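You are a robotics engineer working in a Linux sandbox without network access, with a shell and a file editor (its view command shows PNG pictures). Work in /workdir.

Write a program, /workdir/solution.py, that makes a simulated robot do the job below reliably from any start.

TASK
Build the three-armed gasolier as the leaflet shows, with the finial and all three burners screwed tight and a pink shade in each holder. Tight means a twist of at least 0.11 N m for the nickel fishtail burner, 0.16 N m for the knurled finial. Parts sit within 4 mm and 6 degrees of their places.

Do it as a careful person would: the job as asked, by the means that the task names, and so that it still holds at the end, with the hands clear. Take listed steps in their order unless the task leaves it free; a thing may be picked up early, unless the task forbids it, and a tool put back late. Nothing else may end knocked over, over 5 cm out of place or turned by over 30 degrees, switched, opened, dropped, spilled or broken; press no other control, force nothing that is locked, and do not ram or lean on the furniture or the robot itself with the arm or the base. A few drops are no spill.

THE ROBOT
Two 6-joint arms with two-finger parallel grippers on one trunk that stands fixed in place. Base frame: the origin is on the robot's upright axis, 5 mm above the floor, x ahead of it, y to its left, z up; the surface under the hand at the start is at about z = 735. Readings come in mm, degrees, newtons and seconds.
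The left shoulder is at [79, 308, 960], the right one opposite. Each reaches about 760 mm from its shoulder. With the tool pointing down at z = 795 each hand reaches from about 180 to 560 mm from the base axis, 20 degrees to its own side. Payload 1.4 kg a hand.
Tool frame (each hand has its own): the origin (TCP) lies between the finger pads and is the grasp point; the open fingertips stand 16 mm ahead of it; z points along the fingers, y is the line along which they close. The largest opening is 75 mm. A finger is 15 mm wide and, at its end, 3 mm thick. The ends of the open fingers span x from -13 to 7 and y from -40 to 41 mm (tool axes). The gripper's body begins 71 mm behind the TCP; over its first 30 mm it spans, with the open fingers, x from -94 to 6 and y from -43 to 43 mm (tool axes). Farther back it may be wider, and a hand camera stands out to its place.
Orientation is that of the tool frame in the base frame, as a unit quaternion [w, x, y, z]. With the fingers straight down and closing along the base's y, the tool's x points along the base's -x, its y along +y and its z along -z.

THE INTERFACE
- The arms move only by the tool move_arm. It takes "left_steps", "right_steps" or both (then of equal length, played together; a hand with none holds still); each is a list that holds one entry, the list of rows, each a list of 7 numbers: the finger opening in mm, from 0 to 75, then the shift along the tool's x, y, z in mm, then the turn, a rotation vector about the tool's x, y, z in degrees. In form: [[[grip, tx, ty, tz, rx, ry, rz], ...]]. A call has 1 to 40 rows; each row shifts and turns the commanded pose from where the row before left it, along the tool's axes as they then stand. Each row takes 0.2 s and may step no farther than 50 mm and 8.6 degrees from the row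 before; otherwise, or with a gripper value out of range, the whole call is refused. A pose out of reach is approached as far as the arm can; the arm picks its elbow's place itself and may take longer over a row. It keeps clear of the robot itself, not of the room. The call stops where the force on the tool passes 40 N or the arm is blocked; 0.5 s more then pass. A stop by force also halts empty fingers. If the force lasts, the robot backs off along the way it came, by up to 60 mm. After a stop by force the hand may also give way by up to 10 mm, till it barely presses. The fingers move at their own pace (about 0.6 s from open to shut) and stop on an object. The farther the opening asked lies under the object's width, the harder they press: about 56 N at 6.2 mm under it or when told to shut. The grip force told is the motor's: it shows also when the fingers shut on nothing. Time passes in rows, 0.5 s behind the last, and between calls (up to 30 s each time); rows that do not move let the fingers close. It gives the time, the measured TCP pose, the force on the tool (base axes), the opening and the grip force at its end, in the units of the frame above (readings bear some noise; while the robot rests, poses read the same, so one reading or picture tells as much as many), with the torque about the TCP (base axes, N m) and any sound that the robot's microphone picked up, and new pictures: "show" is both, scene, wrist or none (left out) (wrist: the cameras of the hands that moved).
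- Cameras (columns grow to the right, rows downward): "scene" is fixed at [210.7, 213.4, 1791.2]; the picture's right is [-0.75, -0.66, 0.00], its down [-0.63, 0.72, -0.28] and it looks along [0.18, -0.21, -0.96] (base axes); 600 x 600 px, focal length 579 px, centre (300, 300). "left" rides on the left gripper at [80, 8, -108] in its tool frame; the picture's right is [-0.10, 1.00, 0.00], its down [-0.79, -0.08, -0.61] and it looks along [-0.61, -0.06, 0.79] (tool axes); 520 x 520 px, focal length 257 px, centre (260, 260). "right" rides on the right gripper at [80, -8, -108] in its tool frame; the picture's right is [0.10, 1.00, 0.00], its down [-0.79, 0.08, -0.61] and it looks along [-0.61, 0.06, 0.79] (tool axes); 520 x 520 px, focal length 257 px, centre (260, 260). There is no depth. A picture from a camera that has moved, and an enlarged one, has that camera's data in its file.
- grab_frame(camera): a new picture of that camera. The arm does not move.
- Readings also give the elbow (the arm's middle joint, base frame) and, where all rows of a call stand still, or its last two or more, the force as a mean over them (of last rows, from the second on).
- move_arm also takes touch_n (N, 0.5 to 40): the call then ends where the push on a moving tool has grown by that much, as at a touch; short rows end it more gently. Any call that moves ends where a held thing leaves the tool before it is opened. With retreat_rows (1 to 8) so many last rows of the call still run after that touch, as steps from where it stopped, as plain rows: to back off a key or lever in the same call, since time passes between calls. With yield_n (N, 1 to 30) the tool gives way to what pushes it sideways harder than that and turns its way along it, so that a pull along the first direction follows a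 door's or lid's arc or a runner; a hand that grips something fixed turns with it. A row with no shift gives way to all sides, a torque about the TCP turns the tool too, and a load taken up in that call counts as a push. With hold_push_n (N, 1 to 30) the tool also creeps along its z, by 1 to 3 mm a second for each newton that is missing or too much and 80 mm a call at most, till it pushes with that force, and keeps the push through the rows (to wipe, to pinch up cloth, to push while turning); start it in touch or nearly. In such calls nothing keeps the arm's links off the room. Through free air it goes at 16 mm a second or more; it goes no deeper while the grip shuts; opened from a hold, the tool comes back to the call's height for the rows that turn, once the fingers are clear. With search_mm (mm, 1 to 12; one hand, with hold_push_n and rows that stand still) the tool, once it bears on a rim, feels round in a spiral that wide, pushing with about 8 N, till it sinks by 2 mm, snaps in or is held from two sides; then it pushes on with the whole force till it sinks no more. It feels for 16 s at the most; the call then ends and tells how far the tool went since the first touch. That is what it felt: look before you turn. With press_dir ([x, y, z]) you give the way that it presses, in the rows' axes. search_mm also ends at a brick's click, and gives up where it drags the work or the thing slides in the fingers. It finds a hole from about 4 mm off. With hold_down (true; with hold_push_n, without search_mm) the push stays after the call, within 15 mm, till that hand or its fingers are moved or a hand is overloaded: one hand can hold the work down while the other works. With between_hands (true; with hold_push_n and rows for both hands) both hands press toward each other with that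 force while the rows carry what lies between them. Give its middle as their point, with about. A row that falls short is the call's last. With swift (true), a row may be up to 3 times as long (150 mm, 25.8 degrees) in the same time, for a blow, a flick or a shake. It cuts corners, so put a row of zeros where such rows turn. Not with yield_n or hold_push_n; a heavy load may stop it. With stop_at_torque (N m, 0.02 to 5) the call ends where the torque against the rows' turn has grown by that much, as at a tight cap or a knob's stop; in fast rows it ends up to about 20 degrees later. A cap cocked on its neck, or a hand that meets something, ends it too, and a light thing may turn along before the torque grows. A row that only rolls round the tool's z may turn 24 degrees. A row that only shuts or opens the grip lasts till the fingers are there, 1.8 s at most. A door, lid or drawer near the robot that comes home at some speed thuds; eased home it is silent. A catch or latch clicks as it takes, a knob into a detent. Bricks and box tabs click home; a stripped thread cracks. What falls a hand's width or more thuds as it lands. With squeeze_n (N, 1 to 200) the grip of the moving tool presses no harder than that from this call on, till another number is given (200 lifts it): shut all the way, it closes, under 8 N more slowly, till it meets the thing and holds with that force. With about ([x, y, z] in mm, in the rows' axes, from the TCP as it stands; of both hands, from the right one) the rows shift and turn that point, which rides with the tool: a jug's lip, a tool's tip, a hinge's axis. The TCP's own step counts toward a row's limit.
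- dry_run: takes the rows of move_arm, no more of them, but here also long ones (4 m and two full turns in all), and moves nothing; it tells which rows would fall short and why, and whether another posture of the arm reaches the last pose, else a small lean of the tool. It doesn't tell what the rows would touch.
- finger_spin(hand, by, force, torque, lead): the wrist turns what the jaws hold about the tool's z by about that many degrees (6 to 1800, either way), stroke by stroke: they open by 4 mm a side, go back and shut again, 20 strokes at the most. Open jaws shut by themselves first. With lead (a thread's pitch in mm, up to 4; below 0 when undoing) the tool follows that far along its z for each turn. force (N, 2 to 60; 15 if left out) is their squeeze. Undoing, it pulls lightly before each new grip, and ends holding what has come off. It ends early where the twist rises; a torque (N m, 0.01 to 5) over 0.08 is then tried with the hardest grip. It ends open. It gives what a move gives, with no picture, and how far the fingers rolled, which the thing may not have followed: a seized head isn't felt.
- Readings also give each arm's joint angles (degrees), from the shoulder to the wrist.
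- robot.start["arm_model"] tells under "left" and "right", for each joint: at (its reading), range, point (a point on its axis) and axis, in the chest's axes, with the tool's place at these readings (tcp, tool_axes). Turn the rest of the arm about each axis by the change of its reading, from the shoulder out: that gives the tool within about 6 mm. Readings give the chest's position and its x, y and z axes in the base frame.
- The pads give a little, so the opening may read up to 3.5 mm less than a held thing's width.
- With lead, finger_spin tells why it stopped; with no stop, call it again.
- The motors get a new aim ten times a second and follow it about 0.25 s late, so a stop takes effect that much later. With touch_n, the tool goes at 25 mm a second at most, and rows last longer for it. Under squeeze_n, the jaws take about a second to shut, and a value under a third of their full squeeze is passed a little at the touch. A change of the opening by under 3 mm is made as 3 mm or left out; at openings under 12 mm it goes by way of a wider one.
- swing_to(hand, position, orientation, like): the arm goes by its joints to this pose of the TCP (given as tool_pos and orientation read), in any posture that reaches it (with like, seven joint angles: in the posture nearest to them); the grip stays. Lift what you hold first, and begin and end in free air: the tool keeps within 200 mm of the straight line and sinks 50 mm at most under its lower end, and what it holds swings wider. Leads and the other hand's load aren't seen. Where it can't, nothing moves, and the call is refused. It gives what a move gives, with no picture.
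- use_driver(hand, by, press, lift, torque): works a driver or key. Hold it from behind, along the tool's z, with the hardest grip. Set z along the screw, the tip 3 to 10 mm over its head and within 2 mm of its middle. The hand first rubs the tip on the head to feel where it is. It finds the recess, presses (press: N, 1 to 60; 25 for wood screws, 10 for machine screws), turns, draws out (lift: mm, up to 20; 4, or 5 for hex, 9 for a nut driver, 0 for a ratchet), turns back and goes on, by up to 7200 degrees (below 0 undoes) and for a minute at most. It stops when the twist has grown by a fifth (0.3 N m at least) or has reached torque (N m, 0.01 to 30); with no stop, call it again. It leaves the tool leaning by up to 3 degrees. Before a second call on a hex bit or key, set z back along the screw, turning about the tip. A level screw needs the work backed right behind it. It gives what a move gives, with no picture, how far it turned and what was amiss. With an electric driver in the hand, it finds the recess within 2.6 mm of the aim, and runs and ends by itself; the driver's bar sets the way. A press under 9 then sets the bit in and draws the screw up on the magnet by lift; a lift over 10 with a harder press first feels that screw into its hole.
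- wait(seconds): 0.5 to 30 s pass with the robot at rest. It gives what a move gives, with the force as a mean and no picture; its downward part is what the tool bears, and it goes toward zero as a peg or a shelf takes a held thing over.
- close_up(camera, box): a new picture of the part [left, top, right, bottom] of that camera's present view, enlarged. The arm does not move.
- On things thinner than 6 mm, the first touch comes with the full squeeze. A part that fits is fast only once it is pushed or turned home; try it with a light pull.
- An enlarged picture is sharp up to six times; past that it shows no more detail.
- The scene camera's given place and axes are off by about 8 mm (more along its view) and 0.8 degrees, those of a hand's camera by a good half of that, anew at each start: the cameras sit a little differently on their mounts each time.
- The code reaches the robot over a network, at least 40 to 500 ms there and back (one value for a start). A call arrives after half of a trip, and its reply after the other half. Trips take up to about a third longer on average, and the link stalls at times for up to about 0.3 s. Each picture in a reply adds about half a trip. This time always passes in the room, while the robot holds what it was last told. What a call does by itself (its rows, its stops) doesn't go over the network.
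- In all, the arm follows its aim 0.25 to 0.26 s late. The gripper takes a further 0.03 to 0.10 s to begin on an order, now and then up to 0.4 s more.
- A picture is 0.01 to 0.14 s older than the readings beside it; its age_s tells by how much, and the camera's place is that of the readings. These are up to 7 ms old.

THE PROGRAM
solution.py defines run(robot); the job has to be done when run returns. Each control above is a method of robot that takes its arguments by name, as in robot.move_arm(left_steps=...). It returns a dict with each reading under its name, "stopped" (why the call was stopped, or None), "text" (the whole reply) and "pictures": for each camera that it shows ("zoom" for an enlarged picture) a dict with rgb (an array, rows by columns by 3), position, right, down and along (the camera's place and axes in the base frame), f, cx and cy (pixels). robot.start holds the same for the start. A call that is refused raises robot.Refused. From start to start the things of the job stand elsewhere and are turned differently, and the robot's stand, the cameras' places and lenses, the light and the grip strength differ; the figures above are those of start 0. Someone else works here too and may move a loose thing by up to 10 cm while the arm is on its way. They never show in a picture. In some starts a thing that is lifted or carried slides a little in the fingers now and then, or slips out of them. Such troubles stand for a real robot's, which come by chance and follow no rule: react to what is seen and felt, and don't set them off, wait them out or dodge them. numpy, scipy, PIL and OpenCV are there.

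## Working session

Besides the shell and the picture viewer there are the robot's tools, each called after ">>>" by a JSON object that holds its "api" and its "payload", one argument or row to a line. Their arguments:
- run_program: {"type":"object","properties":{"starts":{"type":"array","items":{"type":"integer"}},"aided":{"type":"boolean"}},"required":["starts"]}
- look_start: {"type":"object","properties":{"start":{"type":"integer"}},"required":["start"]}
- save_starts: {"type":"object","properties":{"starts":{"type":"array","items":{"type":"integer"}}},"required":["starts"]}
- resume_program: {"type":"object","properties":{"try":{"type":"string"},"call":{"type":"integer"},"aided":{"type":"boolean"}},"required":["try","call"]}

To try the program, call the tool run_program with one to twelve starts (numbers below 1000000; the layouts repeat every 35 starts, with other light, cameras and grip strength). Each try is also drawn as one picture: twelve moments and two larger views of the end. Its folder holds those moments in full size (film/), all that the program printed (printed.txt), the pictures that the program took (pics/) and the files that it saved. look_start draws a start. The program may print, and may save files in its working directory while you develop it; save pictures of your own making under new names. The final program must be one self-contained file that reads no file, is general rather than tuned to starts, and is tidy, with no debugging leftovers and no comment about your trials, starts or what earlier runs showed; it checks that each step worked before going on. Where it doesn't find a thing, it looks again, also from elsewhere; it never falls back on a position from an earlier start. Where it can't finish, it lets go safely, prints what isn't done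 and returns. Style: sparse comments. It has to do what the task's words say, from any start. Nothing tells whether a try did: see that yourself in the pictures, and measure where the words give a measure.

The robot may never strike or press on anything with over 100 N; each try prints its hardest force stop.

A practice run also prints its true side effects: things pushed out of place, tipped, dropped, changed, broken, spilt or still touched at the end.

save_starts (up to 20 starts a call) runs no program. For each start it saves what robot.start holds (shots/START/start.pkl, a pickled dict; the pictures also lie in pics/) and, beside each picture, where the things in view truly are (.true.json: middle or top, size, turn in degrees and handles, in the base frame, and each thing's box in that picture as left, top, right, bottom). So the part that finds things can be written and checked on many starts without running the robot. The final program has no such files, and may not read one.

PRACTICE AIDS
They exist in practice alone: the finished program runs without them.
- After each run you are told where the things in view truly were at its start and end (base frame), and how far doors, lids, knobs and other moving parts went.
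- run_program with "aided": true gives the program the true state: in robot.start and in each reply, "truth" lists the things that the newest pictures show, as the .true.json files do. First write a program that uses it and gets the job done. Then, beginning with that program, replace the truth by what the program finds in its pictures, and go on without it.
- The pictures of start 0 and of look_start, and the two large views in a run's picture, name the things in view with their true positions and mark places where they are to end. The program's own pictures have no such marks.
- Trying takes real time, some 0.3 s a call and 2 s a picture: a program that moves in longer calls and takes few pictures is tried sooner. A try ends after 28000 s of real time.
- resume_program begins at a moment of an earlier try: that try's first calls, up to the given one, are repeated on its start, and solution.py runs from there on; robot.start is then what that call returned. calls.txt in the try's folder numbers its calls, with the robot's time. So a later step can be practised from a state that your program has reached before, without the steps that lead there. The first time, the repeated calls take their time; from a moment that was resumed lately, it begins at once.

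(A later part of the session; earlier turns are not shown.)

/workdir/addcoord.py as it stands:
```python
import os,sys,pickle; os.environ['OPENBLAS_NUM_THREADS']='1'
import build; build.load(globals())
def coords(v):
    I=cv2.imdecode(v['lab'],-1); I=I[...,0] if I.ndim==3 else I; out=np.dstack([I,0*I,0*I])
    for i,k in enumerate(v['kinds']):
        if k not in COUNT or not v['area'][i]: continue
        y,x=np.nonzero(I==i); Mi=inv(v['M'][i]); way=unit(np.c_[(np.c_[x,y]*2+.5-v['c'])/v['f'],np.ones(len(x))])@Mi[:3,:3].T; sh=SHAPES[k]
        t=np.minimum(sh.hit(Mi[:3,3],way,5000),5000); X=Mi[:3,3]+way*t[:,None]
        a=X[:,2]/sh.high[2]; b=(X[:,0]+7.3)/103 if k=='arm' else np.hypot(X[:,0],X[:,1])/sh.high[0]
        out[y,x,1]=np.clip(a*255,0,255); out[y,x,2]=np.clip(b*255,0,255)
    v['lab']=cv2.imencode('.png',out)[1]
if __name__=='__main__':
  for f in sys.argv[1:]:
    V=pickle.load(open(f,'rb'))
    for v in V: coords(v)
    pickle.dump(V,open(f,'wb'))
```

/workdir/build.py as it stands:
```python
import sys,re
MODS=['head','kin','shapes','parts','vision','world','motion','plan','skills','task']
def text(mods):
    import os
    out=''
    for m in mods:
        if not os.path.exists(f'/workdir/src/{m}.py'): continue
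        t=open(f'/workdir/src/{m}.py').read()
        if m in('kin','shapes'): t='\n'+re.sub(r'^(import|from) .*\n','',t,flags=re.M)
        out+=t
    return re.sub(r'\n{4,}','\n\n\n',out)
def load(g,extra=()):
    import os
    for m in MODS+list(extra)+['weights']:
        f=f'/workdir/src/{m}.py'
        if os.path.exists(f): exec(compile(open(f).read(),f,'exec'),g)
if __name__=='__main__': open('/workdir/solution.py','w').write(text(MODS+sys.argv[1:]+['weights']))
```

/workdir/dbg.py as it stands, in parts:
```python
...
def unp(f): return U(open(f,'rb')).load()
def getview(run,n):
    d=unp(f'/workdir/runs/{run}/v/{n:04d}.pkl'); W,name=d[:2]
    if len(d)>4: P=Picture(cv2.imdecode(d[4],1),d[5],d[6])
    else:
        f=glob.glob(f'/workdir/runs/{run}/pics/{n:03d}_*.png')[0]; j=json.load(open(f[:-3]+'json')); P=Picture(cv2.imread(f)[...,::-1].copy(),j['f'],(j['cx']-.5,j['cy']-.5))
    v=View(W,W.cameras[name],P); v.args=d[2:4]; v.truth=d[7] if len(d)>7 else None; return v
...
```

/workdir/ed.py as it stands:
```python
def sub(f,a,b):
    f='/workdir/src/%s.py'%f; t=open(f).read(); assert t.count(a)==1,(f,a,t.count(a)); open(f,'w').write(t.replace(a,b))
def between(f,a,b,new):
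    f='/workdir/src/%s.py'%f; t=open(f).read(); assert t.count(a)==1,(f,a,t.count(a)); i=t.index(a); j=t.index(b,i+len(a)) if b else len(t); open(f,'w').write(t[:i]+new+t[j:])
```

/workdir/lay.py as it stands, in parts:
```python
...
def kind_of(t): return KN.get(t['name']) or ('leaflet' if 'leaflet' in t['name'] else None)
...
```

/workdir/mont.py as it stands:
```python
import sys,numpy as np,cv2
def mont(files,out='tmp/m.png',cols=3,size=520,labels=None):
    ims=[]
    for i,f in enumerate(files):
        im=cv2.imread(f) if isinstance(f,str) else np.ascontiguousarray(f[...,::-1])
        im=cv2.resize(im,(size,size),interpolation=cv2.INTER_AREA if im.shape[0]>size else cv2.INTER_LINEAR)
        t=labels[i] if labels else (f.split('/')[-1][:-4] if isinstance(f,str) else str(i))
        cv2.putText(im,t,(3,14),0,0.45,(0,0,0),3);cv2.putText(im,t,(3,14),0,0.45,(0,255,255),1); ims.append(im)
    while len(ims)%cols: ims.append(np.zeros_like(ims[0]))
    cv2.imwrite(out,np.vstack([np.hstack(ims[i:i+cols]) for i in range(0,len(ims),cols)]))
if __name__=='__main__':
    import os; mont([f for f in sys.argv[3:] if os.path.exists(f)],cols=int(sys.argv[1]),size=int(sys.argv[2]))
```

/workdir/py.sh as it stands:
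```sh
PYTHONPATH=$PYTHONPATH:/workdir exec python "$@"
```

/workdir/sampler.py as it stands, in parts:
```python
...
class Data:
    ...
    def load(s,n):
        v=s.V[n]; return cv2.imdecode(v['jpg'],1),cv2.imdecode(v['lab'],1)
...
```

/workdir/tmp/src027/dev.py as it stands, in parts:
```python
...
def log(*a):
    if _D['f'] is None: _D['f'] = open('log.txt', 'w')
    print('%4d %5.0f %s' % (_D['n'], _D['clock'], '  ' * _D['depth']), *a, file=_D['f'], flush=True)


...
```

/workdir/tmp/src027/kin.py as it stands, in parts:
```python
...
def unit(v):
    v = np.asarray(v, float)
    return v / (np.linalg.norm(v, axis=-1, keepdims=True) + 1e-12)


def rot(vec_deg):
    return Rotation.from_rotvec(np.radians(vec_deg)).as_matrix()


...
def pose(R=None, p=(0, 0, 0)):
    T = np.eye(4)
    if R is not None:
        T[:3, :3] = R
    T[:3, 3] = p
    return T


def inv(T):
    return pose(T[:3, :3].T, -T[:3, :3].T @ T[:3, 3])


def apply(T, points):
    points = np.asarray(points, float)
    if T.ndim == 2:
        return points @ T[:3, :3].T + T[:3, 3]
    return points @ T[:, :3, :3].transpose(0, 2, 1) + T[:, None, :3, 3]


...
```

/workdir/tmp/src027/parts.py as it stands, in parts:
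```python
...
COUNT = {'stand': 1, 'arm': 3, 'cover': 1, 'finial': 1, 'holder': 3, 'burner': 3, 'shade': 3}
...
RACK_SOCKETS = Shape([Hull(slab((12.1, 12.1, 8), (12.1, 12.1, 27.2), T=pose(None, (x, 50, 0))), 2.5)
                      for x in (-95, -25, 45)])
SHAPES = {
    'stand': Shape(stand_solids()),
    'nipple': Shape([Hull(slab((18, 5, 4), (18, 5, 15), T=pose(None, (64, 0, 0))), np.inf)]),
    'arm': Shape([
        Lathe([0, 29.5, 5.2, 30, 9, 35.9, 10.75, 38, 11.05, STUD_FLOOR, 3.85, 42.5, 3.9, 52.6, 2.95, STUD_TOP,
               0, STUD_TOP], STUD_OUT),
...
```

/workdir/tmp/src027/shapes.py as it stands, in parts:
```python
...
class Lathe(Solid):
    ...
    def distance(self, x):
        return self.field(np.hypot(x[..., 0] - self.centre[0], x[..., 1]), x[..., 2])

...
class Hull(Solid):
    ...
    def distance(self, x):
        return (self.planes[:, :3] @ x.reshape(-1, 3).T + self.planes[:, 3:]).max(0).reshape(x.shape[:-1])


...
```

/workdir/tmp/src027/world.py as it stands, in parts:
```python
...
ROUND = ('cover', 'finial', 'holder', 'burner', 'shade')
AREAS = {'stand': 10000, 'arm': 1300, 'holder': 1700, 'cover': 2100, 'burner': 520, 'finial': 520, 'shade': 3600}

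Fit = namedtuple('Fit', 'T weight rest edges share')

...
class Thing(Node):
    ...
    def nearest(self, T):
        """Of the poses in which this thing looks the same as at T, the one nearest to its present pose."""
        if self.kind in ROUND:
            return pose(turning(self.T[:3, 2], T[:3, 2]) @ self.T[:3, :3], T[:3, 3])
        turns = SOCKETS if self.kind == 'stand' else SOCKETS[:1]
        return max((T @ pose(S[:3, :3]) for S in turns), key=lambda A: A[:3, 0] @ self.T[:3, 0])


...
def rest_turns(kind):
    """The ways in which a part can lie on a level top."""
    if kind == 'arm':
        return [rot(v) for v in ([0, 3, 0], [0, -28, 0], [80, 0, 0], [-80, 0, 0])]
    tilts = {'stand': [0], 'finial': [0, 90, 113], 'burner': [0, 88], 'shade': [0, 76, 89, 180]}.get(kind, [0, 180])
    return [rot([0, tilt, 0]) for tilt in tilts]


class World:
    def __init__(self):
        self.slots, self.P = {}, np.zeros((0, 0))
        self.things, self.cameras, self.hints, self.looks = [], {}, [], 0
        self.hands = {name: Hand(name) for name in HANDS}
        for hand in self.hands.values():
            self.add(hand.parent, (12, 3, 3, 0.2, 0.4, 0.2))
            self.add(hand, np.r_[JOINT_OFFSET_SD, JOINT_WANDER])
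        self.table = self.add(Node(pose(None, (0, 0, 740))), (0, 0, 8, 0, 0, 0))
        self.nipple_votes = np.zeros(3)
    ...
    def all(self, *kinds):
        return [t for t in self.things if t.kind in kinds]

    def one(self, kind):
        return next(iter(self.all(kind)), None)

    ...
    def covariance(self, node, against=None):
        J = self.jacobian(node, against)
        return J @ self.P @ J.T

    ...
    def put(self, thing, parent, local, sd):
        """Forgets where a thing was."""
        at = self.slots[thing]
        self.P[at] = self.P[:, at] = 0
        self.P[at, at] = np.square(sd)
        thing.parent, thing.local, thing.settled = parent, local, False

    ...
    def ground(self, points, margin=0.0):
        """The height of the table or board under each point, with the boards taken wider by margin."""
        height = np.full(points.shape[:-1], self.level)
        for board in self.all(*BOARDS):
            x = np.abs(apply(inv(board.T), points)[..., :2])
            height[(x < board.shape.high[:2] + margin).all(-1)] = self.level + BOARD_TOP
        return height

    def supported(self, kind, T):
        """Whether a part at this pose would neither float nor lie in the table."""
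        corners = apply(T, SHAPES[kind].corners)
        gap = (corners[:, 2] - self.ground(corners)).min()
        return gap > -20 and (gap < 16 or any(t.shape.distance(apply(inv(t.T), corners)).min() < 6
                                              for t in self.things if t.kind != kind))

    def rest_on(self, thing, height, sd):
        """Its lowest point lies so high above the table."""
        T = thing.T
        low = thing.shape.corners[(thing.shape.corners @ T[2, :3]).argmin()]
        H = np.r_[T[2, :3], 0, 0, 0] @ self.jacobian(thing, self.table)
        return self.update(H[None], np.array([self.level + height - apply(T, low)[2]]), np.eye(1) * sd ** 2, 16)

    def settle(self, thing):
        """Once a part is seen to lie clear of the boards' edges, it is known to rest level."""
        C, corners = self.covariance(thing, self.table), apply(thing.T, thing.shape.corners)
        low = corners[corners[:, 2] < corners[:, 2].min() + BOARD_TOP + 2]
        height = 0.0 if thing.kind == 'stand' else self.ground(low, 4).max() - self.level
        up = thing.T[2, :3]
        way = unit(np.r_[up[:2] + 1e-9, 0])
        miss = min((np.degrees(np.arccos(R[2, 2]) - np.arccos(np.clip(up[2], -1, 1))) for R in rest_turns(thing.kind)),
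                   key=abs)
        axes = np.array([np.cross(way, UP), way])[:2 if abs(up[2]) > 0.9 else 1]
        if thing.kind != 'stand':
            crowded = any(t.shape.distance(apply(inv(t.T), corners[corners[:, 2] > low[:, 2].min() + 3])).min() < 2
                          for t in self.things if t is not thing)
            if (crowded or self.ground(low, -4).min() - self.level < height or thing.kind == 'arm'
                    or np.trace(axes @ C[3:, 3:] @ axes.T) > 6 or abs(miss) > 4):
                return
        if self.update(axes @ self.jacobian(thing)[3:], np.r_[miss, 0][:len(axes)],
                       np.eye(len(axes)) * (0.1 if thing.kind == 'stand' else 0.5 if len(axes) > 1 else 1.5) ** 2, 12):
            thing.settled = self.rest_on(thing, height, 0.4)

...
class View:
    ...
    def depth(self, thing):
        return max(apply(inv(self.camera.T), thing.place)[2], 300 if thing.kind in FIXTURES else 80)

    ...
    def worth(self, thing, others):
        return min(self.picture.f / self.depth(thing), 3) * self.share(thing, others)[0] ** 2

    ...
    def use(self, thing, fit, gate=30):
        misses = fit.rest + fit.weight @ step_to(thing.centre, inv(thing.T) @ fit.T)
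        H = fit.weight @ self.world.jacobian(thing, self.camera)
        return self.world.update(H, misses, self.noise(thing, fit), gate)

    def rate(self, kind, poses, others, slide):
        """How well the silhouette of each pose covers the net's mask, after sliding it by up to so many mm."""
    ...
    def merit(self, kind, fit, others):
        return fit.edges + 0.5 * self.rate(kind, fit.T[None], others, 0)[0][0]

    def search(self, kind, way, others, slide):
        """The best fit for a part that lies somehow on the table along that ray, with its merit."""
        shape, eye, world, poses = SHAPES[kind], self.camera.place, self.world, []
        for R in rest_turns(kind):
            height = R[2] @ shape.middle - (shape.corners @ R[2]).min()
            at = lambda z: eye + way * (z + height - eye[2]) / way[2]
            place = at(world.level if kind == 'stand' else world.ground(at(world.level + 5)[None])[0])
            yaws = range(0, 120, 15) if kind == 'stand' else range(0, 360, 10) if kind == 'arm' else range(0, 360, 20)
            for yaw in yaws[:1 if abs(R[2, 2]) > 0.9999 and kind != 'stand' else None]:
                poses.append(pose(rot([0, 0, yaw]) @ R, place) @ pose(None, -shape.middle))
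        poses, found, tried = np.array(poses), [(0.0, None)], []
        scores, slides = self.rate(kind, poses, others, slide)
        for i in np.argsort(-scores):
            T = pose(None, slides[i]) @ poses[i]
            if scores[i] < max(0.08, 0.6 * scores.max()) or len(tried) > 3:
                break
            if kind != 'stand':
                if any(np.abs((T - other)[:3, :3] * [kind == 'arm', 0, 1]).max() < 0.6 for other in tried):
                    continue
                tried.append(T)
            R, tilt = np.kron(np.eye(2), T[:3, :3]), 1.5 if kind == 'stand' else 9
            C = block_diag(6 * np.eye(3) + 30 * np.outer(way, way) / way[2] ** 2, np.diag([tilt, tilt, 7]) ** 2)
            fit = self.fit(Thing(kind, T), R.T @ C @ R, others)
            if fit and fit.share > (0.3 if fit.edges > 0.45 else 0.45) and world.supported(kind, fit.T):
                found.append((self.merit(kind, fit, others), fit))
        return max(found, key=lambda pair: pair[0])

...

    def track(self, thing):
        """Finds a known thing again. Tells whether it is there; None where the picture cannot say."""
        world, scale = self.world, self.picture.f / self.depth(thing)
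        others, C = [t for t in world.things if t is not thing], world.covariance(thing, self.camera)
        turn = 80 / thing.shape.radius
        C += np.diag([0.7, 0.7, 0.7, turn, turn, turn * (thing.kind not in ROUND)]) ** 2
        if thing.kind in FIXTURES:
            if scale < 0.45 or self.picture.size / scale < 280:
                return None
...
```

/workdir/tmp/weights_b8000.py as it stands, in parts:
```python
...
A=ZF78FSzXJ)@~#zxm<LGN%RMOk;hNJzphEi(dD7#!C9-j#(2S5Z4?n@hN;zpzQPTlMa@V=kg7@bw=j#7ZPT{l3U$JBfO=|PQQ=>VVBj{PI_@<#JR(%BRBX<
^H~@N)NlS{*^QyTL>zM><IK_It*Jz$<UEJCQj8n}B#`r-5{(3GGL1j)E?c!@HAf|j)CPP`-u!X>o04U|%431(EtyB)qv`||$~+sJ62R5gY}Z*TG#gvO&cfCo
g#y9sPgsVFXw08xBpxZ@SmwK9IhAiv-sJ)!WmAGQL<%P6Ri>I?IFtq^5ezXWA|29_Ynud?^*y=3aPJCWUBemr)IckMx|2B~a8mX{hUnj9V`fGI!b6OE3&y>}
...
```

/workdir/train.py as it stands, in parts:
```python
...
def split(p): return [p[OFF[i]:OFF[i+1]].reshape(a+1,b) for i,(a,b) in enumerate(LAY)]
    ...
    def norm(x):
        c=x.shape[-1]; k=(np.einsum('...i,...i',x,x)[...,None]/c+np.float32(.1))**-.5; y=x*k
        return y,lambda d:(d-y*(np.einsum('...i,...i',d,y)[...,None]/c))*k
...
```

View /workdir/tmp/m.png

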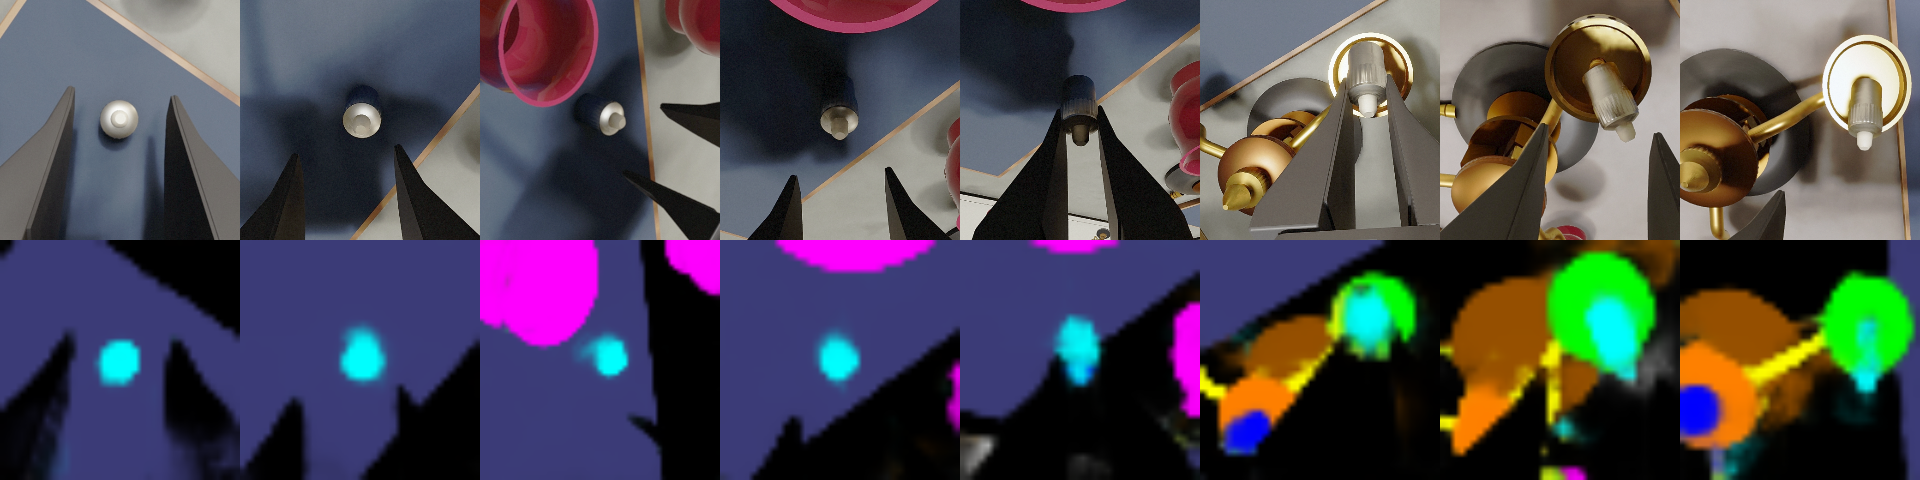

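```bash
cd /workdir && (nice python label2.py 027_start200 027_start190 027_start178 027_start185 027_start188 027_start199 027_start202 027_start209 > tmp/label.txt 2>&1 &) ; cat > tmp/a.py <<'E'
import re,glob,collections,numpy as np
D=collections.defaultdict(list)
for f in sorted(glob.glob('runs/02[57]_*/log.txt')):
    k=None
    for l in open(f):
        m=re.search(r' insert \w+ (\w+)',l)
        if m: k=m[1]; h=None
        m=re.search(r' (peck|home|SEATED \w+) \[([^\]]*)\]',l)
        if m and k:
            v=float(m[2].split()[1])
            if m[1]=='peck': p=v
            elif m[1]=='home': h=v
            elif h is not None: D[k].append((p,h,v)); k=None
for k,v in D.items():
    v=np.array(v); print(k,len(v))
    for i,n in enumerate(('peck','home','seated')): s=np.sort(v[:,i]); print('  ',n,s[:4],np.median(s),s[-6:])
E
python tmp/a.py; cat src/plan.py
```

```text
arm 48
   peck [-19.2 -18.3 -16.  -16. ] -10.899999999999999 [-8.  -7.9 -7.7 -7.7 -7.6 -6.9]
   home [-2.9 -1.5 -1.  -0.7] 0.7 [1.5 1.8 1.9 2.5 3.4 3.7]
   seated [0.6 0.6 0.7 0.7] 0.9 [1.2 1.2 1.2 1.3 1.3 1.4]
cover 16
   peck [-13.6 -12.8 -11.6 -11.4] -10.0 [-9.8 -9.6 -9.5 -9.  -8.7 -8.7]
   home [0.9 1.  1.  1.3] 1.35 [1.5 1.5 1.5 1.7 1.8 3.5]
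   seated [1.  1.1 1.2 1.2] 1.3 [1.3 1.3 1.3 1.3 1.3 1.5]
finial 16
   peck [-6.1 -5.9 -5.7 -5.2] -4.800000000000001 [-4.7 -4.6 -4.5 -4.5 -4.3 -4.1]
   home [6.4 6.4 6.4 6.4] 6.6 [6.7 6.8 6.8 6.9 7.  7. ]
   seated [6.5 6.6 6.6 6.6] 6.65 [6.7 6.7 6.8 6.9 6.9 7.2]
holder 48
   peck [-12.7 -12.7 -12.7 -12.7] -11.5 [-7.6 -7.5 -7.2 -7.  -6.6 -6.1]
   home [-2.  -1.9 -1.9 -1.7] -0.6499999999999999 [0.1 0.1 0.2 0.2 0.3 0.5]
   seated [-0.7 -0.7 -0.6 -0.6] -0.1 [ 0.  -0.   0.   0.   0.2  0.2]
burner 44
   peck [-7.5 -6.7 -6.7 -6.6] -5.5 [-4.5 -4.5 -4.4 -4.3 -4.  -3.3]
   home [-0.2  1.5  2.1  2.5] 3.1 [3.7 3.7 3.9 4.2 4.3 6.1]
   seated [-0.2  3.6  3.7  3.7] 4.0 [4.2 4.2 4.2 4.2 4.2 6.2]
shade 37
   peck [-12.3 -12.2 -12.1 -12. ] -10.7 [-9.9 -9.7 -9.4 -9.  -8.6 -8.4]
   home [-2.3 -2.  -1.9 -1.8] -0.9 [-0.2 -0.1 -0.   0.2  0.3  0.4]
   seated [-0.8 -0.7 -0.6 -0.5] -0.3 [ 0.  -0.  -0.   0.2  0.3  0.4]


# ---- Planning: by which hands, grasps and stops on the table a part gets to its seat.

Grasp = namedtuple('Grasp', 'T centre width cost angle')
Choice = namedtuple('Choice', 'cost T width way', defaults=[UP])
Step = namedtuple('Step', 'hand grasp goal last cost')
SCREWED = ('finial', 'burner')
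HOVER = 40.0
TIPPING = {'finial': (45, 28, 27), 'burner': (52, 36, 12), 'shade': (60, 45, 8), 'holder': (46, 42, 72), 'cover': (45, 40, 72)}


class Seat(Node):
    """Where a part belongs; depth is how far it slides on."""

    def __init__(self, kind, parent, local, depth):
        super().__init__(local, parent)
        self.kind, self.depth, self.part, self.done, self.tries = kind, depth, None, False, 0
        self.clear = SHAPES['burner'].high[2] if kind == 'shade' else depth


def grasp_family(centre, width, reaches, angles, yaw=0, lean=0):
    """Reaches say how far the fingertips pass the gripped point, each with its cost."""
    return [Grasp(pose(tool_rotation(yaw, angle, lean), centre) @ pose(None, (0, 0, reach - 15.5)),
                  np.array(centre, float), width, cost, angle) for reach, cost in reaches for angle in angles]


def closes(kind, grasp):
    """Whether the fingers get to the gripped place before they meet some other piece of the part."""
    x = apply(inv(grasp.T), SHAPES[kind].skin(2))
    return all(FINGERS[s].distance(x - (0, s * grasp.width / 2, 0)).min() > -0.6 for s in (1, -1))


@lru_cache(None)
def grasps(kind):
    steep, any_way = range(-50, 61, 10), [-150, -135, *range(-120, 121, 10), 135, 150]
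    if kind == 'arm':
        families = [((0, 0, 33), 14.5, [(6, 0)], steep, yaw) for yaw in (0, 180)]
        families += [((22, 0, 31.5), 8.7, [(6 - abs(lean) / 20, 3 + abs(lean) / 60)], steep[::1 + bool(lean)], yaw, lean)
                     for yaw in (0, 180) for lean in range(-75, 76, 15)]
        families += [((STUD_OUT, 0, 40), 22, [(5, 5)], steep[1::2] if yaw % 180 != 90 else any_way, yaw)
                     for yaw in range(0, 360, 30)]
        return [grasp for family in families for grasp in grasp_family(*family) if closes(kind, grasp)]
    height, width, reaches, angles = {
        'stand': (112, 5.5, [(12, 0)], steep), 'cover': (6.5, 58, [(4.3, 0), (2.3, 1.5)], [*steep, 45, -125, 130]),
        'holder': (12, 51, [(7, 0), (3, 1.5)], [*steep, -125, 130]), 'shade': (38, 57.2, [(9, 0), (3, 1.5)], any_way),
        'finial': (9, 24.1, [(5.5, 0), (2.5, 2)], any_way), 'burner': (21, 19.7, [(5, 0), (2, 2)], any_way)}[kind]
    length = SHAPES[kind].high[2]
    by_its_ends = [grasp for yaw in (90, 270) for lean in (90, -90) if kind in SCREWED
                   for grasp in grasp_family((0, 0, length / 2), length, [(4, 3 + 3 * (kind == 'finial'))], [0], yaw, lean)]
    return grasp_family((0, 0, height), width, reaches, angles) + by_its_ends


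def miss(part, T):
    """How far a part is from a pose: across, above, and in degrees."""
    step = step_to(np.zeros(3), inv(part.nearest(T)) @ part.T)
    return np.array([np.hypot(*step[:2]), step[2], np.linalg.norm(step[3:])])


def levelled(T):
    """The same pose of a round part, with its y axis level."""
    y = unit(np.cross(UP, T[:3, 2]) + [0, 1e-7, 0])
    return pose(np.column_stack([np.cross(y, T[:3, 2]), y, T[:3, 2]]), T[:3, 3])


def spins(step):
    return np.array([pose(rot([0, 0, a])) for a in range(0, 360, step)])


def tipped(kind, grasp):
    """A part that is held at a flat angle is let go on the edge of its foot, and rights itself."""
    camera_side, wedge_side, most = TIPPING.get(kind, (0, 0, 0))
    angle = np.clip(grasp.angle - np.clip(grasp.angle, -wedge_side, camera_side), -most, most)
    return resting(kind, rot([0, angle, 0]), np.zeros(3)), abs(angle) / 10


def resting(kind, R, spot):
    shape = SHAPES[kind]
    return pose(R, spot - R @ shape.middle * (1, 1, 0) - (shape.corners @ R[2]).min() * UP)


def rate_poses(world, hand, T, widths, lift, **more):
    """The cost of working at each tool pose and rising from it, and the best of some openings there."""
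    margin = np.minimum(hand.solve(T)[1], hand.solve(raised(T, lift))[1] + 1)
    costs, best = np.full(len(T), np.inf), np.zeros(len(T))
    live = (margin > 2) & (T[:, 2, 2] < -0.2)
    for extra, width in enumerate(widths):
        centres, radii = hand.gripper(width)
        i = np.flatnonzero(live)
        i = i[(T[i, 2, :3] @ centres.T + T[i, 2, 3:] - radii).min(1, initial=np.inf) > world.level]
        gap = np.full(len(i), np.inf)
        for height in (0, 0.4 * lift, lift):
            if len(i):
                gap = np.minimum(gap, clearance(world, hand, raised(T[i], height), width, alone=True, **more))
                i, gap = i[gap > 0.5], gap[gap > 0.5]
        cost = 0.5 * extra + 3 / (margin[i] - 1) + 5 / gap + 2 * (1 + T[i, 2, 2])
        best[i[cost < costs[i]]], costs[i] = width, np.minimum(cost, costs[i])
        live[i[gap > 4]] = False
    return costs, best


def choices(world, hand, kind, at, among=None, lift=HOVER, setting=False, step=15, **more):
    """For each grasp, the best tool pose at which to take or leave a part that has this pose."""
    among = among or grasps(kind)
    at, turns = (levelled(at), spins(step)) if kind in ROUND else (at, spins(360))
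    lean = [tipped(kind, g) if setting and at[2, 2] > 0.99 else (np.eye(4), 0) for g in among]
    T = at @ turns @ np.array([L @ g.T for g, (L, _) in zip(among, lean)])[:, None]
    costs, widths = np.zeros((2, *T.shape[:2]))
    for width in {g.width for g in among}:
        same = np.array([g.width == width for g in among])
        rated = rate_poses(world, hand, T[same].reshape(-1, 4, 4), (min(width + 20, 75), width + 8), lift, **more)
        costs[same], widths[same] = np.reshape(rated, (2, same.sum(), -1))
    return [Choice(c.min() + extra, t[c.argmin()], w[c.argmin()]) for c, t, w, (_, extra) in zip(costs, T, widths, lean)]


def presses(part):
    """Grasps of no width: the shut fingertips stand over the part's top, to press on it and drag it."""
    above = part.place + 60 * UP + [(0, 0, 0), (8, 0, 0), (0, 8, 0)]
    depths = np.minimum(part.shape.hit(apply(inv(part.T), above), np.tile(-part.T[2, :3], (3, 1)), np.inf), 200)
    top = above[depths.argmin()] - (depths.min() - 6) * UP
    return [g._replace(T=inv(part.T) @ g.T, centre=apply(inv(part.T), top)) for lean in (-40, 0, 40)
            for yaw in range(0, 360, 60) for g in grasp_family(top, 0, [(0, 0)], (-24, 0, 24, 45), yaw, lean)]


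def awkward_grasp(world, part, among):
    """For a part at the edge of reach: a hand, a grasp that may be askew and off the middle, and a slanting way out."""
    table = [np.array(column) for column in zip(*among)]

    def unpack(x):
        G, centres, widths, costs, _ = (column[((x[0] + 1) / 2.001 * len(among)).astype(int)] for column in table)
        skew, aside = np.minimum(500 / (widths + 1), 25), x[1] * np.where(widths > 40, 0.25 * widths, 1.5)
        R = G[:, :3, :3] @ rot(np.column_stack([x[2] * skew, x[3] * 12, x[4] * skew])) @ G[:, :3, :3].transpose(0, 2, 1)
        G[:, :3, 3] -= centres
        G[:, :3], centres[:, 0] = R @ G[:, :3], centres[:, 0] + aside
        G[:, :3, 3] += centres
        T = G.copy()
        T[:, :3] = rot(np.outer(x[5] * 200 * (part.kind in ROUND) * (widths > 0), UP)) @ G[:, :3]
        return G, centres, widths, costs / 2 + (3, 2, 0, 2) @ x[1:5] ** 2, part.T @ T, unit(np.insert(2.5 * x[6:].T, 2, 1, 1))

    def cost(x, hand):
        _, _, widths, costs, T, ways = unpack(x)
        out = np.repeat(T[:, None], 3, 1)
        out[..., :3, 3] += ways[:, None] * [[0], [0.4 * HOVER], [HOVER]]
        gap = hand.solve(out)[1] + 1
        for width in set(widths):
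            same = widths == width
            room = clearance(world, hand, out[same].reshape(-1, 4, 4), width and width + 10, alone=True)
            gap[same] = np.minimum(gap[same], room.reshape(-1, 3))
        return costs + 8 / (np.maximum(gap.min(1), 0) + 1) - ways[:, 2] + (20 - 5 * np.minimum(gap, 0).sum(1)) * (gap.min(1) < 0)

    found = {hand: differential_evolution(cost, [(-1, 1)] * 8, [hand], maxiter=80, popsize=50, seed=world.looks,
                                          polish=False, updating='deferred', vectorized=True)
             for hand in world.hands.values() if np.linalg.norm((hand.parent.place - part.place)[:2]) < 780}
    hand = min(found, key=lambda hand: found[hand].fun, default=None)
    log('awkward', [(r.fun, r.x) for r in found.values()])
    if not hand or found[hand].fun > 25:
        return None
    G, centre, width, own, T, way = (column[0] for column in unpack(found[hand].x[:, None]))
    return hand, Grasp(G, centre, width, own, np.degrees(np.arctan2(G[0, 2], -G[2, 2]))), Choice(own, T, width and width + 10, way)


def swing(world, hand, seat, held):
    """The tool pose from which the longest clear clockwise stroke round a screw begins, and its degrees."""
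    T = seat.T @ spins(10)[::-1] @ held
    clear = rate_poses(world, hand, T, [36], seat.depth + 15, ignore=[seat.part])[0] < 4
    runs = [np.argmin(np.roll(clear, -i)) for i in range(len(T))]
    return T[np.argmax(runs)], 10.0 * (max(runs) - 1)


def screw_grasp(world, seat):
    """The hand and grasp that give a long stroke round a screwed part, with the tool as straight as may be."""
    above, best = max(miss(seat.part, seat.T)[1], 0), (-np.inf, None, None, None)
    for hand in world.hands.values():
        for grasp in grasps(seat.kind):
            if abs(grasp.angle) <= 40 and not grasp.cost:
                T, degrees = swing(world, hand, seat, raised(grasp.T, above))
                if degrees > 35:
                    best = max(best, (degrees - 3 * abs(grasp.angle), hand, grasp, T), key=lambda option: option[0])
    if best[1] is None:
        raise Trouble('no room to turn the %s' % seat.kind)
    return best[1:]


def free_spots(world, part, keep_off):
    """Level places with room round them, away from some points: first for both hands, then for each."""
    x = np.stack(np.meshgrid(np.arange(TABLE_EDGE + 55, 200, 12), np.arange(-500, 400, 12), 0), -1).reshape(-1, 3)
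    x, size = apply(world.room, x), min(part.shape.radius, 35 + 15 * (part.kind == 'arm'))
    x[:, 2] = world.ground(x, size + 5)
    taken = [apply(t.T, t.shape.skin(20)) for t in world.all('leaflet', 'nipple', *COUNT) if t is not part]
    taken = np.vstack(taken + [keep_off, apply(world.one('rack').T, RACK_SOCKETS.skin(20))])
    room = cKDTree(taken[:, :2]).query(x[:, :2])[0] - size
    fit = (x[:, 2] == world.ground(x, -size - 5)) & (room > 20) & (PLATE.distance(x + 90 * UP) > 88)
    x, crowding = x[fit], 1500 / room[fit]
    reach = np.array([np.linalg.norm((x - h.parent.place)[:, :2], axis=1) for h in world.hands.values()])
    spots, near = [], np.linalg.norm(x - part.place, axis=1) / 6
    for cost in (reach.max(0), abs(reach[0] - 310) + near, abs(reach[1] - 310) + near,
                 np.maximum(reach[0] - 140, reach[1]), np.maximum(reach[0], reach[1] - 140), reach.max(0)):
        if len(x):
            spots.append(x[np.argmin(cost + crowding)])
            crowding = crowding + 200 * (np.linalg.norm(x - spots[-1], axis=1) < 45)
    return spots


def next_step(world, part, seat, keep_off, shunned, aside=False):
    """The first move of the cheapest way to the seat. Aside asks for a way that begins with a stop on the table."""
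    kind, hands, among = part.kind, list(world.hands.values()), grasps(part.kind)

    def costs(at, **more):
        return np.array([[c.cost for c in choices(world, hand, kind, at, **more)] for hand in hands])

    def stop(R, spot):
        at = resting(kind, R, spot)
        more = dict(ignore=[part], extra=[Thing(kind, at)], step=30 if R[2, 2] > 0.9 else 180)
        taking = costs(at, **more)
        leaving = costs(at, setting=True, **more) if R[2, 2] > 0.9 and kind in TIPPING else taking
        return at, taking, leaving + (R[2, 2] < 0.9) + 3 * (kind == 'arm' or kind in SCREWED and R[2, 2] > 0.9)

    own = 3 + np.array([[g.cost + sum(0.5 + 2 * np.exp(-4 * np.sum((g.T - old.T)[:3, :3] ** 2))
                                      for h, p, old in shunned if h is hand and p.kind == kind)
                         for g in among] for hand in hands])
    never = np.full(own.shape, np.inf)
    seated = costs(seat.T, lift=seat.clear + 15, ignore=[part, seat.part], extra=[Thing(kind, seat.T)])
    nodes, spots = [(part.T, costs(part.T), never), (seat.T, never, seated)], None
    lying = min(rest_turns(kind), key=lambda R: np.linalg.norm(R[2] - (part.T if kind == 'arm' else levelled(part.T))[2, :3]))
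    if kind in ('finial', 'shade') and lying[2, 2] < 0.9:
        lying = rest_turns(kind)[1]
    for enough in (9.5, 15, np.inf):
        links = np.array([[taking + own + leaving for _, _, leaving in nodes] for _, taking, _ in nodes])
        links[0, 1] += np.inf if aside else 0
        to_go = np.where(np.arange(len(nodes)) == 1, 0, np.inf)
        for _ in range(3):
            to_go = np.minimum(to_go, (links.min((2, 3)) + to_go).min(1))
        total = links[0] + to_go[:, None, None]
        if total.min() < enough:
            node, hand, grasp = np.unravel_index(total.argmin(), total.shape)
            return Step(hands[hand], among[grasp], nodes[node][0], node == 1, total.min())
        if spots is None:
            spots = free_spots(world, part, keep_off)
            yaws = range(0, 360, 90) if kind == 'arm' else [0]
            nodes += [stop(rot([0, 0, a]) @ rest_turns(kind)[0], spot) for spot in spots for a in yaws]
        elif lying[2, 2] < 0.9 and enough < np.inf:
            nodes += [stop(rot([0, 0, a]) @ lying, spot) for spot in spots[:3] for a in range(0, 360, 45)]
    return None


def stand_site(world, seats):
    """A pose for the stand at which the hands can work straight down on every screw, and few parts are in the way."""
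    stand, room = world.one('stand'), world.room
    sites = np.array([stand.T] + [pose(rot([0, 0, a]) @ stand.T[:3, :3], apply(room, (x, y, 0)))
                                  for x in range(-100, 90, 15) for y in range(-75, 76, 15) for a in range(-60, 61, 15)])
    screws = apply(sites, [apply(inv(stand.T), s.place) for s in seats if s.kind in SCREWED])
    reach = np.min([np.linalg.norm((screws - h.parent.place)[..., :2], axis=2) for h in world.hands.values()], 0)
    ahead, moved = apply(inv(room), screws)[..., 0], np.linalg.norm(sites[:, :3, 3] - stand.T[:3, 3], axis=1)
    over = np.stack([reach - 445, 235 - reach, TABLE_EDGE + 70 - ahead, ahead - 150, 250 - screws[..., 0]])
    costs = (np.maximum(over, 0) ** 2).sum((0, 2)) / 150 + moved / 150 + 2 * (moved > 0)
    costs += 1 - sites[:, :3, 0] @ stand.T[:3, 0]
    foot = np.vstack([stand.shape.corners[::5], apply(world.one('nipple').local, SHAPES['nipple'].corners)])
    costs[1:] += 1000 * (world.ground(apply(sites[1:], foot), 8).max(1) > world.level)
    for part in world.loose():
        apart = np.linalg.norm((sites[:, :3, 3] - part.place)[:, :2], axis=1) - part.shape.radius
        costs += 6 * (apart < 85) if part.kind == 'arm' else np.clip((150 - apart) / 60, 0, 1)
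    return sites[costs.argmin()]


def seats_of(stand):
    """All seats, in the leaflet's order."""
    arms = [Seat('arm', stand, S, SOCKET_TOP - SOCKET_FLOOR) for S in SOCKETS]
    hub, cup = SOCKET_FLOOR + BLOCK_TOP, STUD_FLOOR + HOLDER_FLOOR
    on_rod = [Seat(kind, stand, pose(None, z * UP), ROD_TOP - z) for kind, z in (('cover', hub), ('finial', hub + COVER_TOP))]
    return arms + on_rod + [
        Seat(kind, arm, pose(None, (STUD_OUT, 0, z)), depth)
        for kind, z, depth in (('holder', STUD_FLOOR, STUD_TOP - STUD_FLOOR), ('burner', cup, STUD_TOP - cup), ('shade', cup, 12))
        for arm in arms]
```

```bash
cd /workdir && cp -r src tmp/src027b && cat > tmp/e.py <<'E'
from ed import *
between('world','    def supported(self, kind, T):','    def rest_on(self','''    def leans(self, kind, T):
        """Whether a part at this pose would touch some other thing."""
        corners = apply(T, SHAPES[kind].corners)
        solids = [(t.shape, t.T) for t in self.all('nipple', *COUNT) if np.linalg.norm(t.place - corners.mean(0)) > 15 or t.kind != kind]
        return any(shape.distance(apply(inv(at), corners)).min() < 5 for shape, at in solids + [(RACK_SOCKETS, self.one('rack').T)])

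    def supported(self, kind, T):
        """Whether a part at this pose would neither float, nor topple, nor lie in the table."""
        corners = apply(T, SHAPES[kind].corners)
        gap, step = (corners[:, 2] - self.ground(corners)).min(), self.ground(corners, 4).max() - self.ground(corners, -4).min()
        steady = kind == 'arm' or abs(off_rest(kind, T)) < 14 + 2 * step
        return gap > -20 and (gap < 16 and steady or self.leans(kind, T))

''')
sub('world','''class World:
''','''def off_rest(kind, T):
    """By how many degrees a part would tilt to lie on a level top."""
    return min((np.degrees(np.arccos(R[2, 2]) - np.arccos(np.clip(T[2, 2], -1, 1))) for R in rest_turns(kind)), key=abs)


class World:
''')
sub('world','''        miss = min((np.degrees(np.arccos(R[2, 2]) - np.arccos(np.clip(up[2], -1, 1))) for R in rest_turns(thing.kind)),
                   key=abs)
''','''        miss = off_rest(thing.kind, thing.T)
''')
between('world','    def search(self, kind, way, others, slide):','    def track(self','''    def resting_poses(self, kind, way):
        shape, eye, world = SHAPES[kind], self.camera.place, self.world
        for R in rest_turns(kind):
            height = R[2] @ shape.middle - (shape.corners @ R[2]).min()
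            at = lambda z: eye + way * (z + height - eye[2]) / way[2]
            place = at(world.level if kind == 'stand' else world.ground(at(world.level + 5)[None])[0])
            yaws = range(0, 120, 15) if kind == 'stand' else range(0, 360, 10) if kind == 'arm' else range(0, 360, 20)
            for yaw in yaws[:1 if abs(R[2, 2]) > 0.9999 and kind != 'stand' else None]:
                yield pose(rot([0, 0, yaw]) @ R, place)

    def search(self, kind, way, others, slide, place=None):
        """The best fit, with its merit, for a part that lies on the table along a ray, or is turned anyhow at a place."""
        lying, found, tried = place is None, [(0.0, None)], []
        poses = list(self.resting_poses(kind, way)) if lying else [pose(R, place) for R in EVERY_WAY]
        poses = np.array(poses) @ pose(None, -SHAPES[kind].middle)
        scores, slides = self.rate(kind, poses, others, slide)
        for i in np.argsort(-scores):
            T = pose(None, slides[i]) @ poses[i]
            if scores[i] < max(0.08, 0.6 * scores.max()) or len(tried) > 3:
                break
            if kind != 'stand':
                if any(np.abs((T - other)[:3, :3] * [kind == 'arm', 0, 1]).max() < 0.6 for other in tried):
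                    continue
                tried.append(T)
            R, tilt = np.kron(np.eye(2), T[:3, :3]), 1.5 if kind == 'stand' else 9
            C = block_diag(6 * np.eye(3) + 30 * np.outer(way, way) / way[2] ** (2 * lying), np.diag([tilt, tilt, 7]) ** 2)
            fit = self.fit(Thing(kind, T), R.T @ C @ R, others)
            if fit and fit.share > (0.3 if fit.edges > 0.45 else 0.45) and (not lying or self.world.supported(kind, fit.T)):
                found.append((self.merit(kind, fit, others), fit))
        return max(found, key=lambda pair: pair[0])

    def adopt(self, thing, fit):
        """Takes a fit as a fresh start for a thing."""
        world, T, parent = self.world, thing.nearest(fit.T), thing.parent
        fit = fit._replace(T=T, weight=fit.weight @ np.kron(np.eye(2), fit.T[:3, :3].T @ T[:3, :3]))
        world.put(thing, parent, inv(parent.T) @ T if parent else T, [7 if parent else 30] * 3 + [10, 10, 10 * (thing.kind not in ROUND)])
        self.use(thing, fit, np.inf)
        corners = apply(thing.T, thing.shape.corners)
        under = world.ground(corners) - world.level
        if not parent and corners[:, 2].min() < world.level + 30:
            world.rest_on(thing, (under.min() + under.max()) / 2, 3 + under.std())
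        thing.searches, thing.best_scale = 1, self.worth(thing, [t for t in world.things if t is not thing])

''')
sub('world','''Fit = namedtuple''','''EVERY_WAY = [rot([0, 0, 137.5 * i]) @ rot([0, np.degrees(np.arccos(z)), 0]) for i, z in enumerate(np.linspace(1, -1, 90))]

Fit = namedtuple''')
sub('world',"'shade': 3600}\n\nEVERY","'shade': 3600}\nEVERY")
E
sh py.sh tmp/e.py; cat ed.py; cat > bench.py <<'E'
"""bench.py OUT RUN.. : fit quality of held / freshly mounted round parts against the truth, and the all-round search"""
from dbg import *
import lay
tilt=lambda T:np.degrees(np.arccos(np.clip(T[2,2],-1,1)))
rows=[]
for run in sys.argv[2:]:
    ns=sorted(int(os.path.basename(f)[:4]) for f in glob.glob(f'runs/{run}/v/*.pkl')); last=None
    for n in ns:
        d=unp(f'runs/{run}/v/{n:04d}.pkl'); W=d[0]
        h=[i for i,t in enumerate(W.things) if isinstance(t.parent,Hand) and t.kind in ROUND]
        if h: last=(W.things[h[0]].kind,W.things[h[0]].place,n)
        elif last and n<last[2]+22: h=[i for i,t in enumerate(W.things) if t.kind==last[0] and t.parent and np.linalg.norm(t.place-last[1])<40]
        if not h: continue
        v=getview(run,n); W=v.world; t=W.things[h[0]]; others=[o for o in W.things if o is not t]
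        shown,share=v.share(t,others); scale=v.picture.f/v.depth(t)
        if shown<.25 or scale*t.shape.radius<11: continue
        u=min((u for u in v.truth if lay.kind_of(u)==t.kind),key=lambda u:np.linalg.norm(t.place-u['centre']),default=None)
        if not u or np.linalg.norm(t.place-u['centre'])>40: continue
        turn=80/t.shape.radius; C=W.covariance(t,v.camera)+np.diag([.7,.7,.7,turn,turn,0])**2
        f=v.fit(t,C,others); t0=time.time(); m,r=v.search(t.kind,unit(t.place-v.camera.place),others,10,t.place); t0=time.time()-t0
        ang=lambda A,B:np.degrees(np.arccos(np.clip(A[:3,2]@B[:3,2],-1,1)))
        rows.append(dict(run=run,n=n,kind=t.kind,held=isinstance(t.parent,Hand),own=t.parent is v.camera.parent,shown=shown,scale=scale,prior=tilt(t.T)-u['tilt'],t=t0,
          e=f.edges if f else 0,s=f.share if f else 0,m=v.merit(t.kind,f,others) if f else 0,err=tilt(f.T)-u['tilt'] if f else 99,
          re=r.edges if r else 0,rm=m,rerr=tilt(r.T)-u['tilt'] if r else 99,rang=ang(r.T,t.T) if r else 0))
    pickle.dump(rows,open(sys.argv[1],'wb'))
E
time python bench.py tmp/b1.pkl 027_start200 027_start190 027_start185
```

```text
def sub(f,a,b):
    f='/workdir/src/%s.py'%f; t=open(f).read(); assert t.count(a)==1,(f,a,t.count(a)); open(f,'w').write(t.replace(a,b))
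def between(f,a,b,new):
    f='/workdir/src/%s.py'%f; t=open(f).read(); assert t.count(a)==1,(f,a,t.count(a)); i=t.index(a); j=t.index(b,i+len(a)) if b else len(t); open(f,'w').write(t[:i]+new+t[j:])
real	1m45.816s
user	1m44.664s
sys	0m0.304s
```

```bash
cd /workdir && python bench.py tmp/b2.pkl 027_start178 027_start188 027_start199 027_start202 027_start209; cat > tmp/a.py <<'E'
import pickle,numpy as np
np.set_printoptions(precision=2,suppress=True,linewidth=200)
R=pickle.load(open('tmp/b1.pkl','rb'))+pickle.load(open('tmp/b2.pkl','rb'))
print(len(R),np.mean([r['t'] for r in R]))
for k in ('cover','finial','holder','burner','shade'):
  for name,sel in (('own',lambda r:r['own']),('held other',lambda r:r['held'] and not r['own']),('mounted',lambda r:not r['held'])):
    S=[r for r in R if r['kind']==k and sel(r) and abs(r['prior'])<8 and r['shown']>.4 and r['scale']>1]
    print(k,name,len(S),'edges',np.percentile([r['e'] for r in S],[2,10,50,90]),'merit',np.percentile([r['m'] for r in S],[2,10,50,90]),'found %.2f'%np.mean([r['rang']<10 and r['re']>0 for r in S]),'false gain',np.sort([r['rm']-r['m'] for r in S if r['rang']>12])[-4:])
for r in R:
    if abs(r['prior'])>=12: print(r['run'][-3:],r['n'],r['kind'],r['held'],*['%s %.2f'%(k,r[k]) for k in ('shown','scale','prior','e','m','re','rm','rerr')])
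E
python tmp/a.py
```

```text
1283 0.21593007889002075
cover own 42 edges [0.46 0.51 0.63 0.69] merit [0.49 0.71 1.02 1.19] found 0.95 false gain []
cover held other 55 edges [0.36 0.39 0.48 0.6 ] merit [0.35 0.39 0.57 0.75] found 0.58 false gain [-0.03]
cover mounted 34 edges [0.4  0.45 0.55 0.7 ] merit [0.55 0.6  0.74 1.2 ] found 1.00 false gain []
finial own 43 edges [0.31 0.37 0.49 0.61] merit [0.23 0.34 0.66 0.94] found 0.49 false gain [0.04 0.06 0.11 0.28]
finial held other 38 edges [0.13 0.41 0.52 0.61] merit [-0.37  0.2   0.6   0.86] found 0.50 false gain [-0.05 -0.02  0.02  0.05]
finial mounted 63 edges [0.35 0.37 0.51 0.58] merit [0.59 0.72 0.85 0.95] found 1.00 false gain []
holder own 112 edges [0.36 0.43 0.53 0.68] merit [0.58 0.68 0.89 1.1 ] found 1.00 false gain []
holder held other 111 edges [0.29 0.35 0.43 0.51] merit [0.32 0.45 0.55 0.68] found 0.84 false gain [-0.29 -0.23 -0.21 -0.02]
holder mounted 66 edges [0.38 0.4  0.49 0.64] merit [0.44 0.54 0.66 1.03] found 0.97 false gain [0.19]
burner own 107 edges [0.31 0.41 0.53 0.6 ] merit [0.37 0.46 0.7  0.87] found 0.71 false gain [-0.    0.06  0.07  0.09]
burner held other 96 edges [0.4  0.44 0.55 0.63] merit [0.2  0.33 0.62 0.84] found 0.40 false gain [-0.03 -0.02  0.    0.04]
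burner mounted 171 edges [0.39 0.42 0.52 0.6 ] merit [0.55 0.68 0.8  0.91] found 0.89 false gain [-0.04 -0.03 -0.03 -0.01]
shade own 105 edges [0.41 0.44 0.53 0.59] merit [0.49 0.74 0.88 0.97] found 0.84 false gain [-0.09 -0.09 -0.04  0.01]
shade held other 110 edges [0.32 0.38 0.47 0.56] merit [0.39 0.47 0.63 0.81] found 0.56 false gain [-0.02 -0.01  0.    0.04]
shade mounted 87 edges [0.3  0.35 0.46 0.58] merit [0.5  0.56 0.71 0.89] found 0.85 false gain [0.02 0.08 0.1  0.15]
200 750 burner True shown 0.89 scale 4.13 prior 49.66 e 0.17 m 0.16 re 0.58 rm 0.74 rerr 2.43
200 751 burner True shown 0.82 scale 3.64 prior 49.63 e 0.14 m 0.01 re 0.00 rm 0.00 rerr 99.00
200 752 burner True shown 0.47 scale 3.28 prior 49.64 e 0.19 m -0.07 re 0.00 rm 0.00 rerr 99.00
200 754 burner True shown 0.91 scale 2.32 prior -46.76 e 0.23 m 0.33 re 0.34 rm 0.40 rerr -44.38
200 755 burner True shown 0.91 scale 4.42 prior -46.17 e 0.26 m 0.43 re 0.36 rm 0.42 rerr -33.50
200 756 burner True shown 0.82 scale 3.19 prior -45.14 e 0.12 m -0.02 re 0.30 rm 0.35 rerr 2.26
200 758 burner True shown 0.93 scale 4.34 prior -49.42 e 0.25 m 0.40 re 0.62 rm 0.76 rerr 1.25
200 759 burner True shown 0.83 scale 3.54 prior -49.03 e 0.15 m 0.16 re 0.61 rm 0.74 rerr -0.50
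200 768 burner False shown 0.90 scale 4.13 prior -50.25 e 0.34 m 0.41 re 0.40 rm 0.51 rerr -27.92
200 769 burner False shown 0.73 scale 3.81 prior -51.07 e 0.14 m 0.29 re 0.52 rm 0.68 rerr -0.52
200 771 burner False shown 0.97 scale 3.87 prior -51.01 e 0.20 m 0.22 re 0.25 rm 0.26 rerr -44.76
200 772 burner False shown 0.80 scale 2.64 prior -50.79 e 0.21 m 0.29 re 0.43 rm 0.58 rerr 0.34
200 773 burner False shown 0.70 scale 3.82 prior -50.80 e 0.18 m 0.39 re 0.49 rm 0.58 rerr -0.29
190 577 burner False shown 1.00 scale 4.82 prior -53.68 e 0.22 m 0.50 re 0.54 rm 0.63 rerr 1.35
190 578 burner False shown 0.87 scale 3.55 prior -50.81 e 0.08 m -0.10 re 0.60 rm 0.71 rerr 0.23
190 580 burner False shown 0.99 scale 1.46 prior -50.81 e 0.35 m 0.61 re 0.66 rm 0.89 rerr 1.74
190 581 burner False shown 0.99 scale 4.02 prior -51.08 e 0.19 m 0.42 re 0.35 rm 0.59 rerr -42.37
190 582 burner False shown 0.83 scale 3.55 prior -50.95 e 0.08 m -0.16 re 0.50 rm 0.46 rerr -0.72
190 585 burner False shown 0.99 scale 4.02 prior -50.95 e 0.29 m 0.42 re 0.43 rm 0.56 rerr -51.07
190 587 burner False shown 0.99 scale 4.02 prior -50.28 e 0.21 m 0.34 re 0.23 rm 0.42 rerr -40.70
199 319 finial True shown 0.49 scale 3.21 prior -12.81 e 0.40 m 0.16 re 0.00 rm 0.00 rerr 99.00
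```

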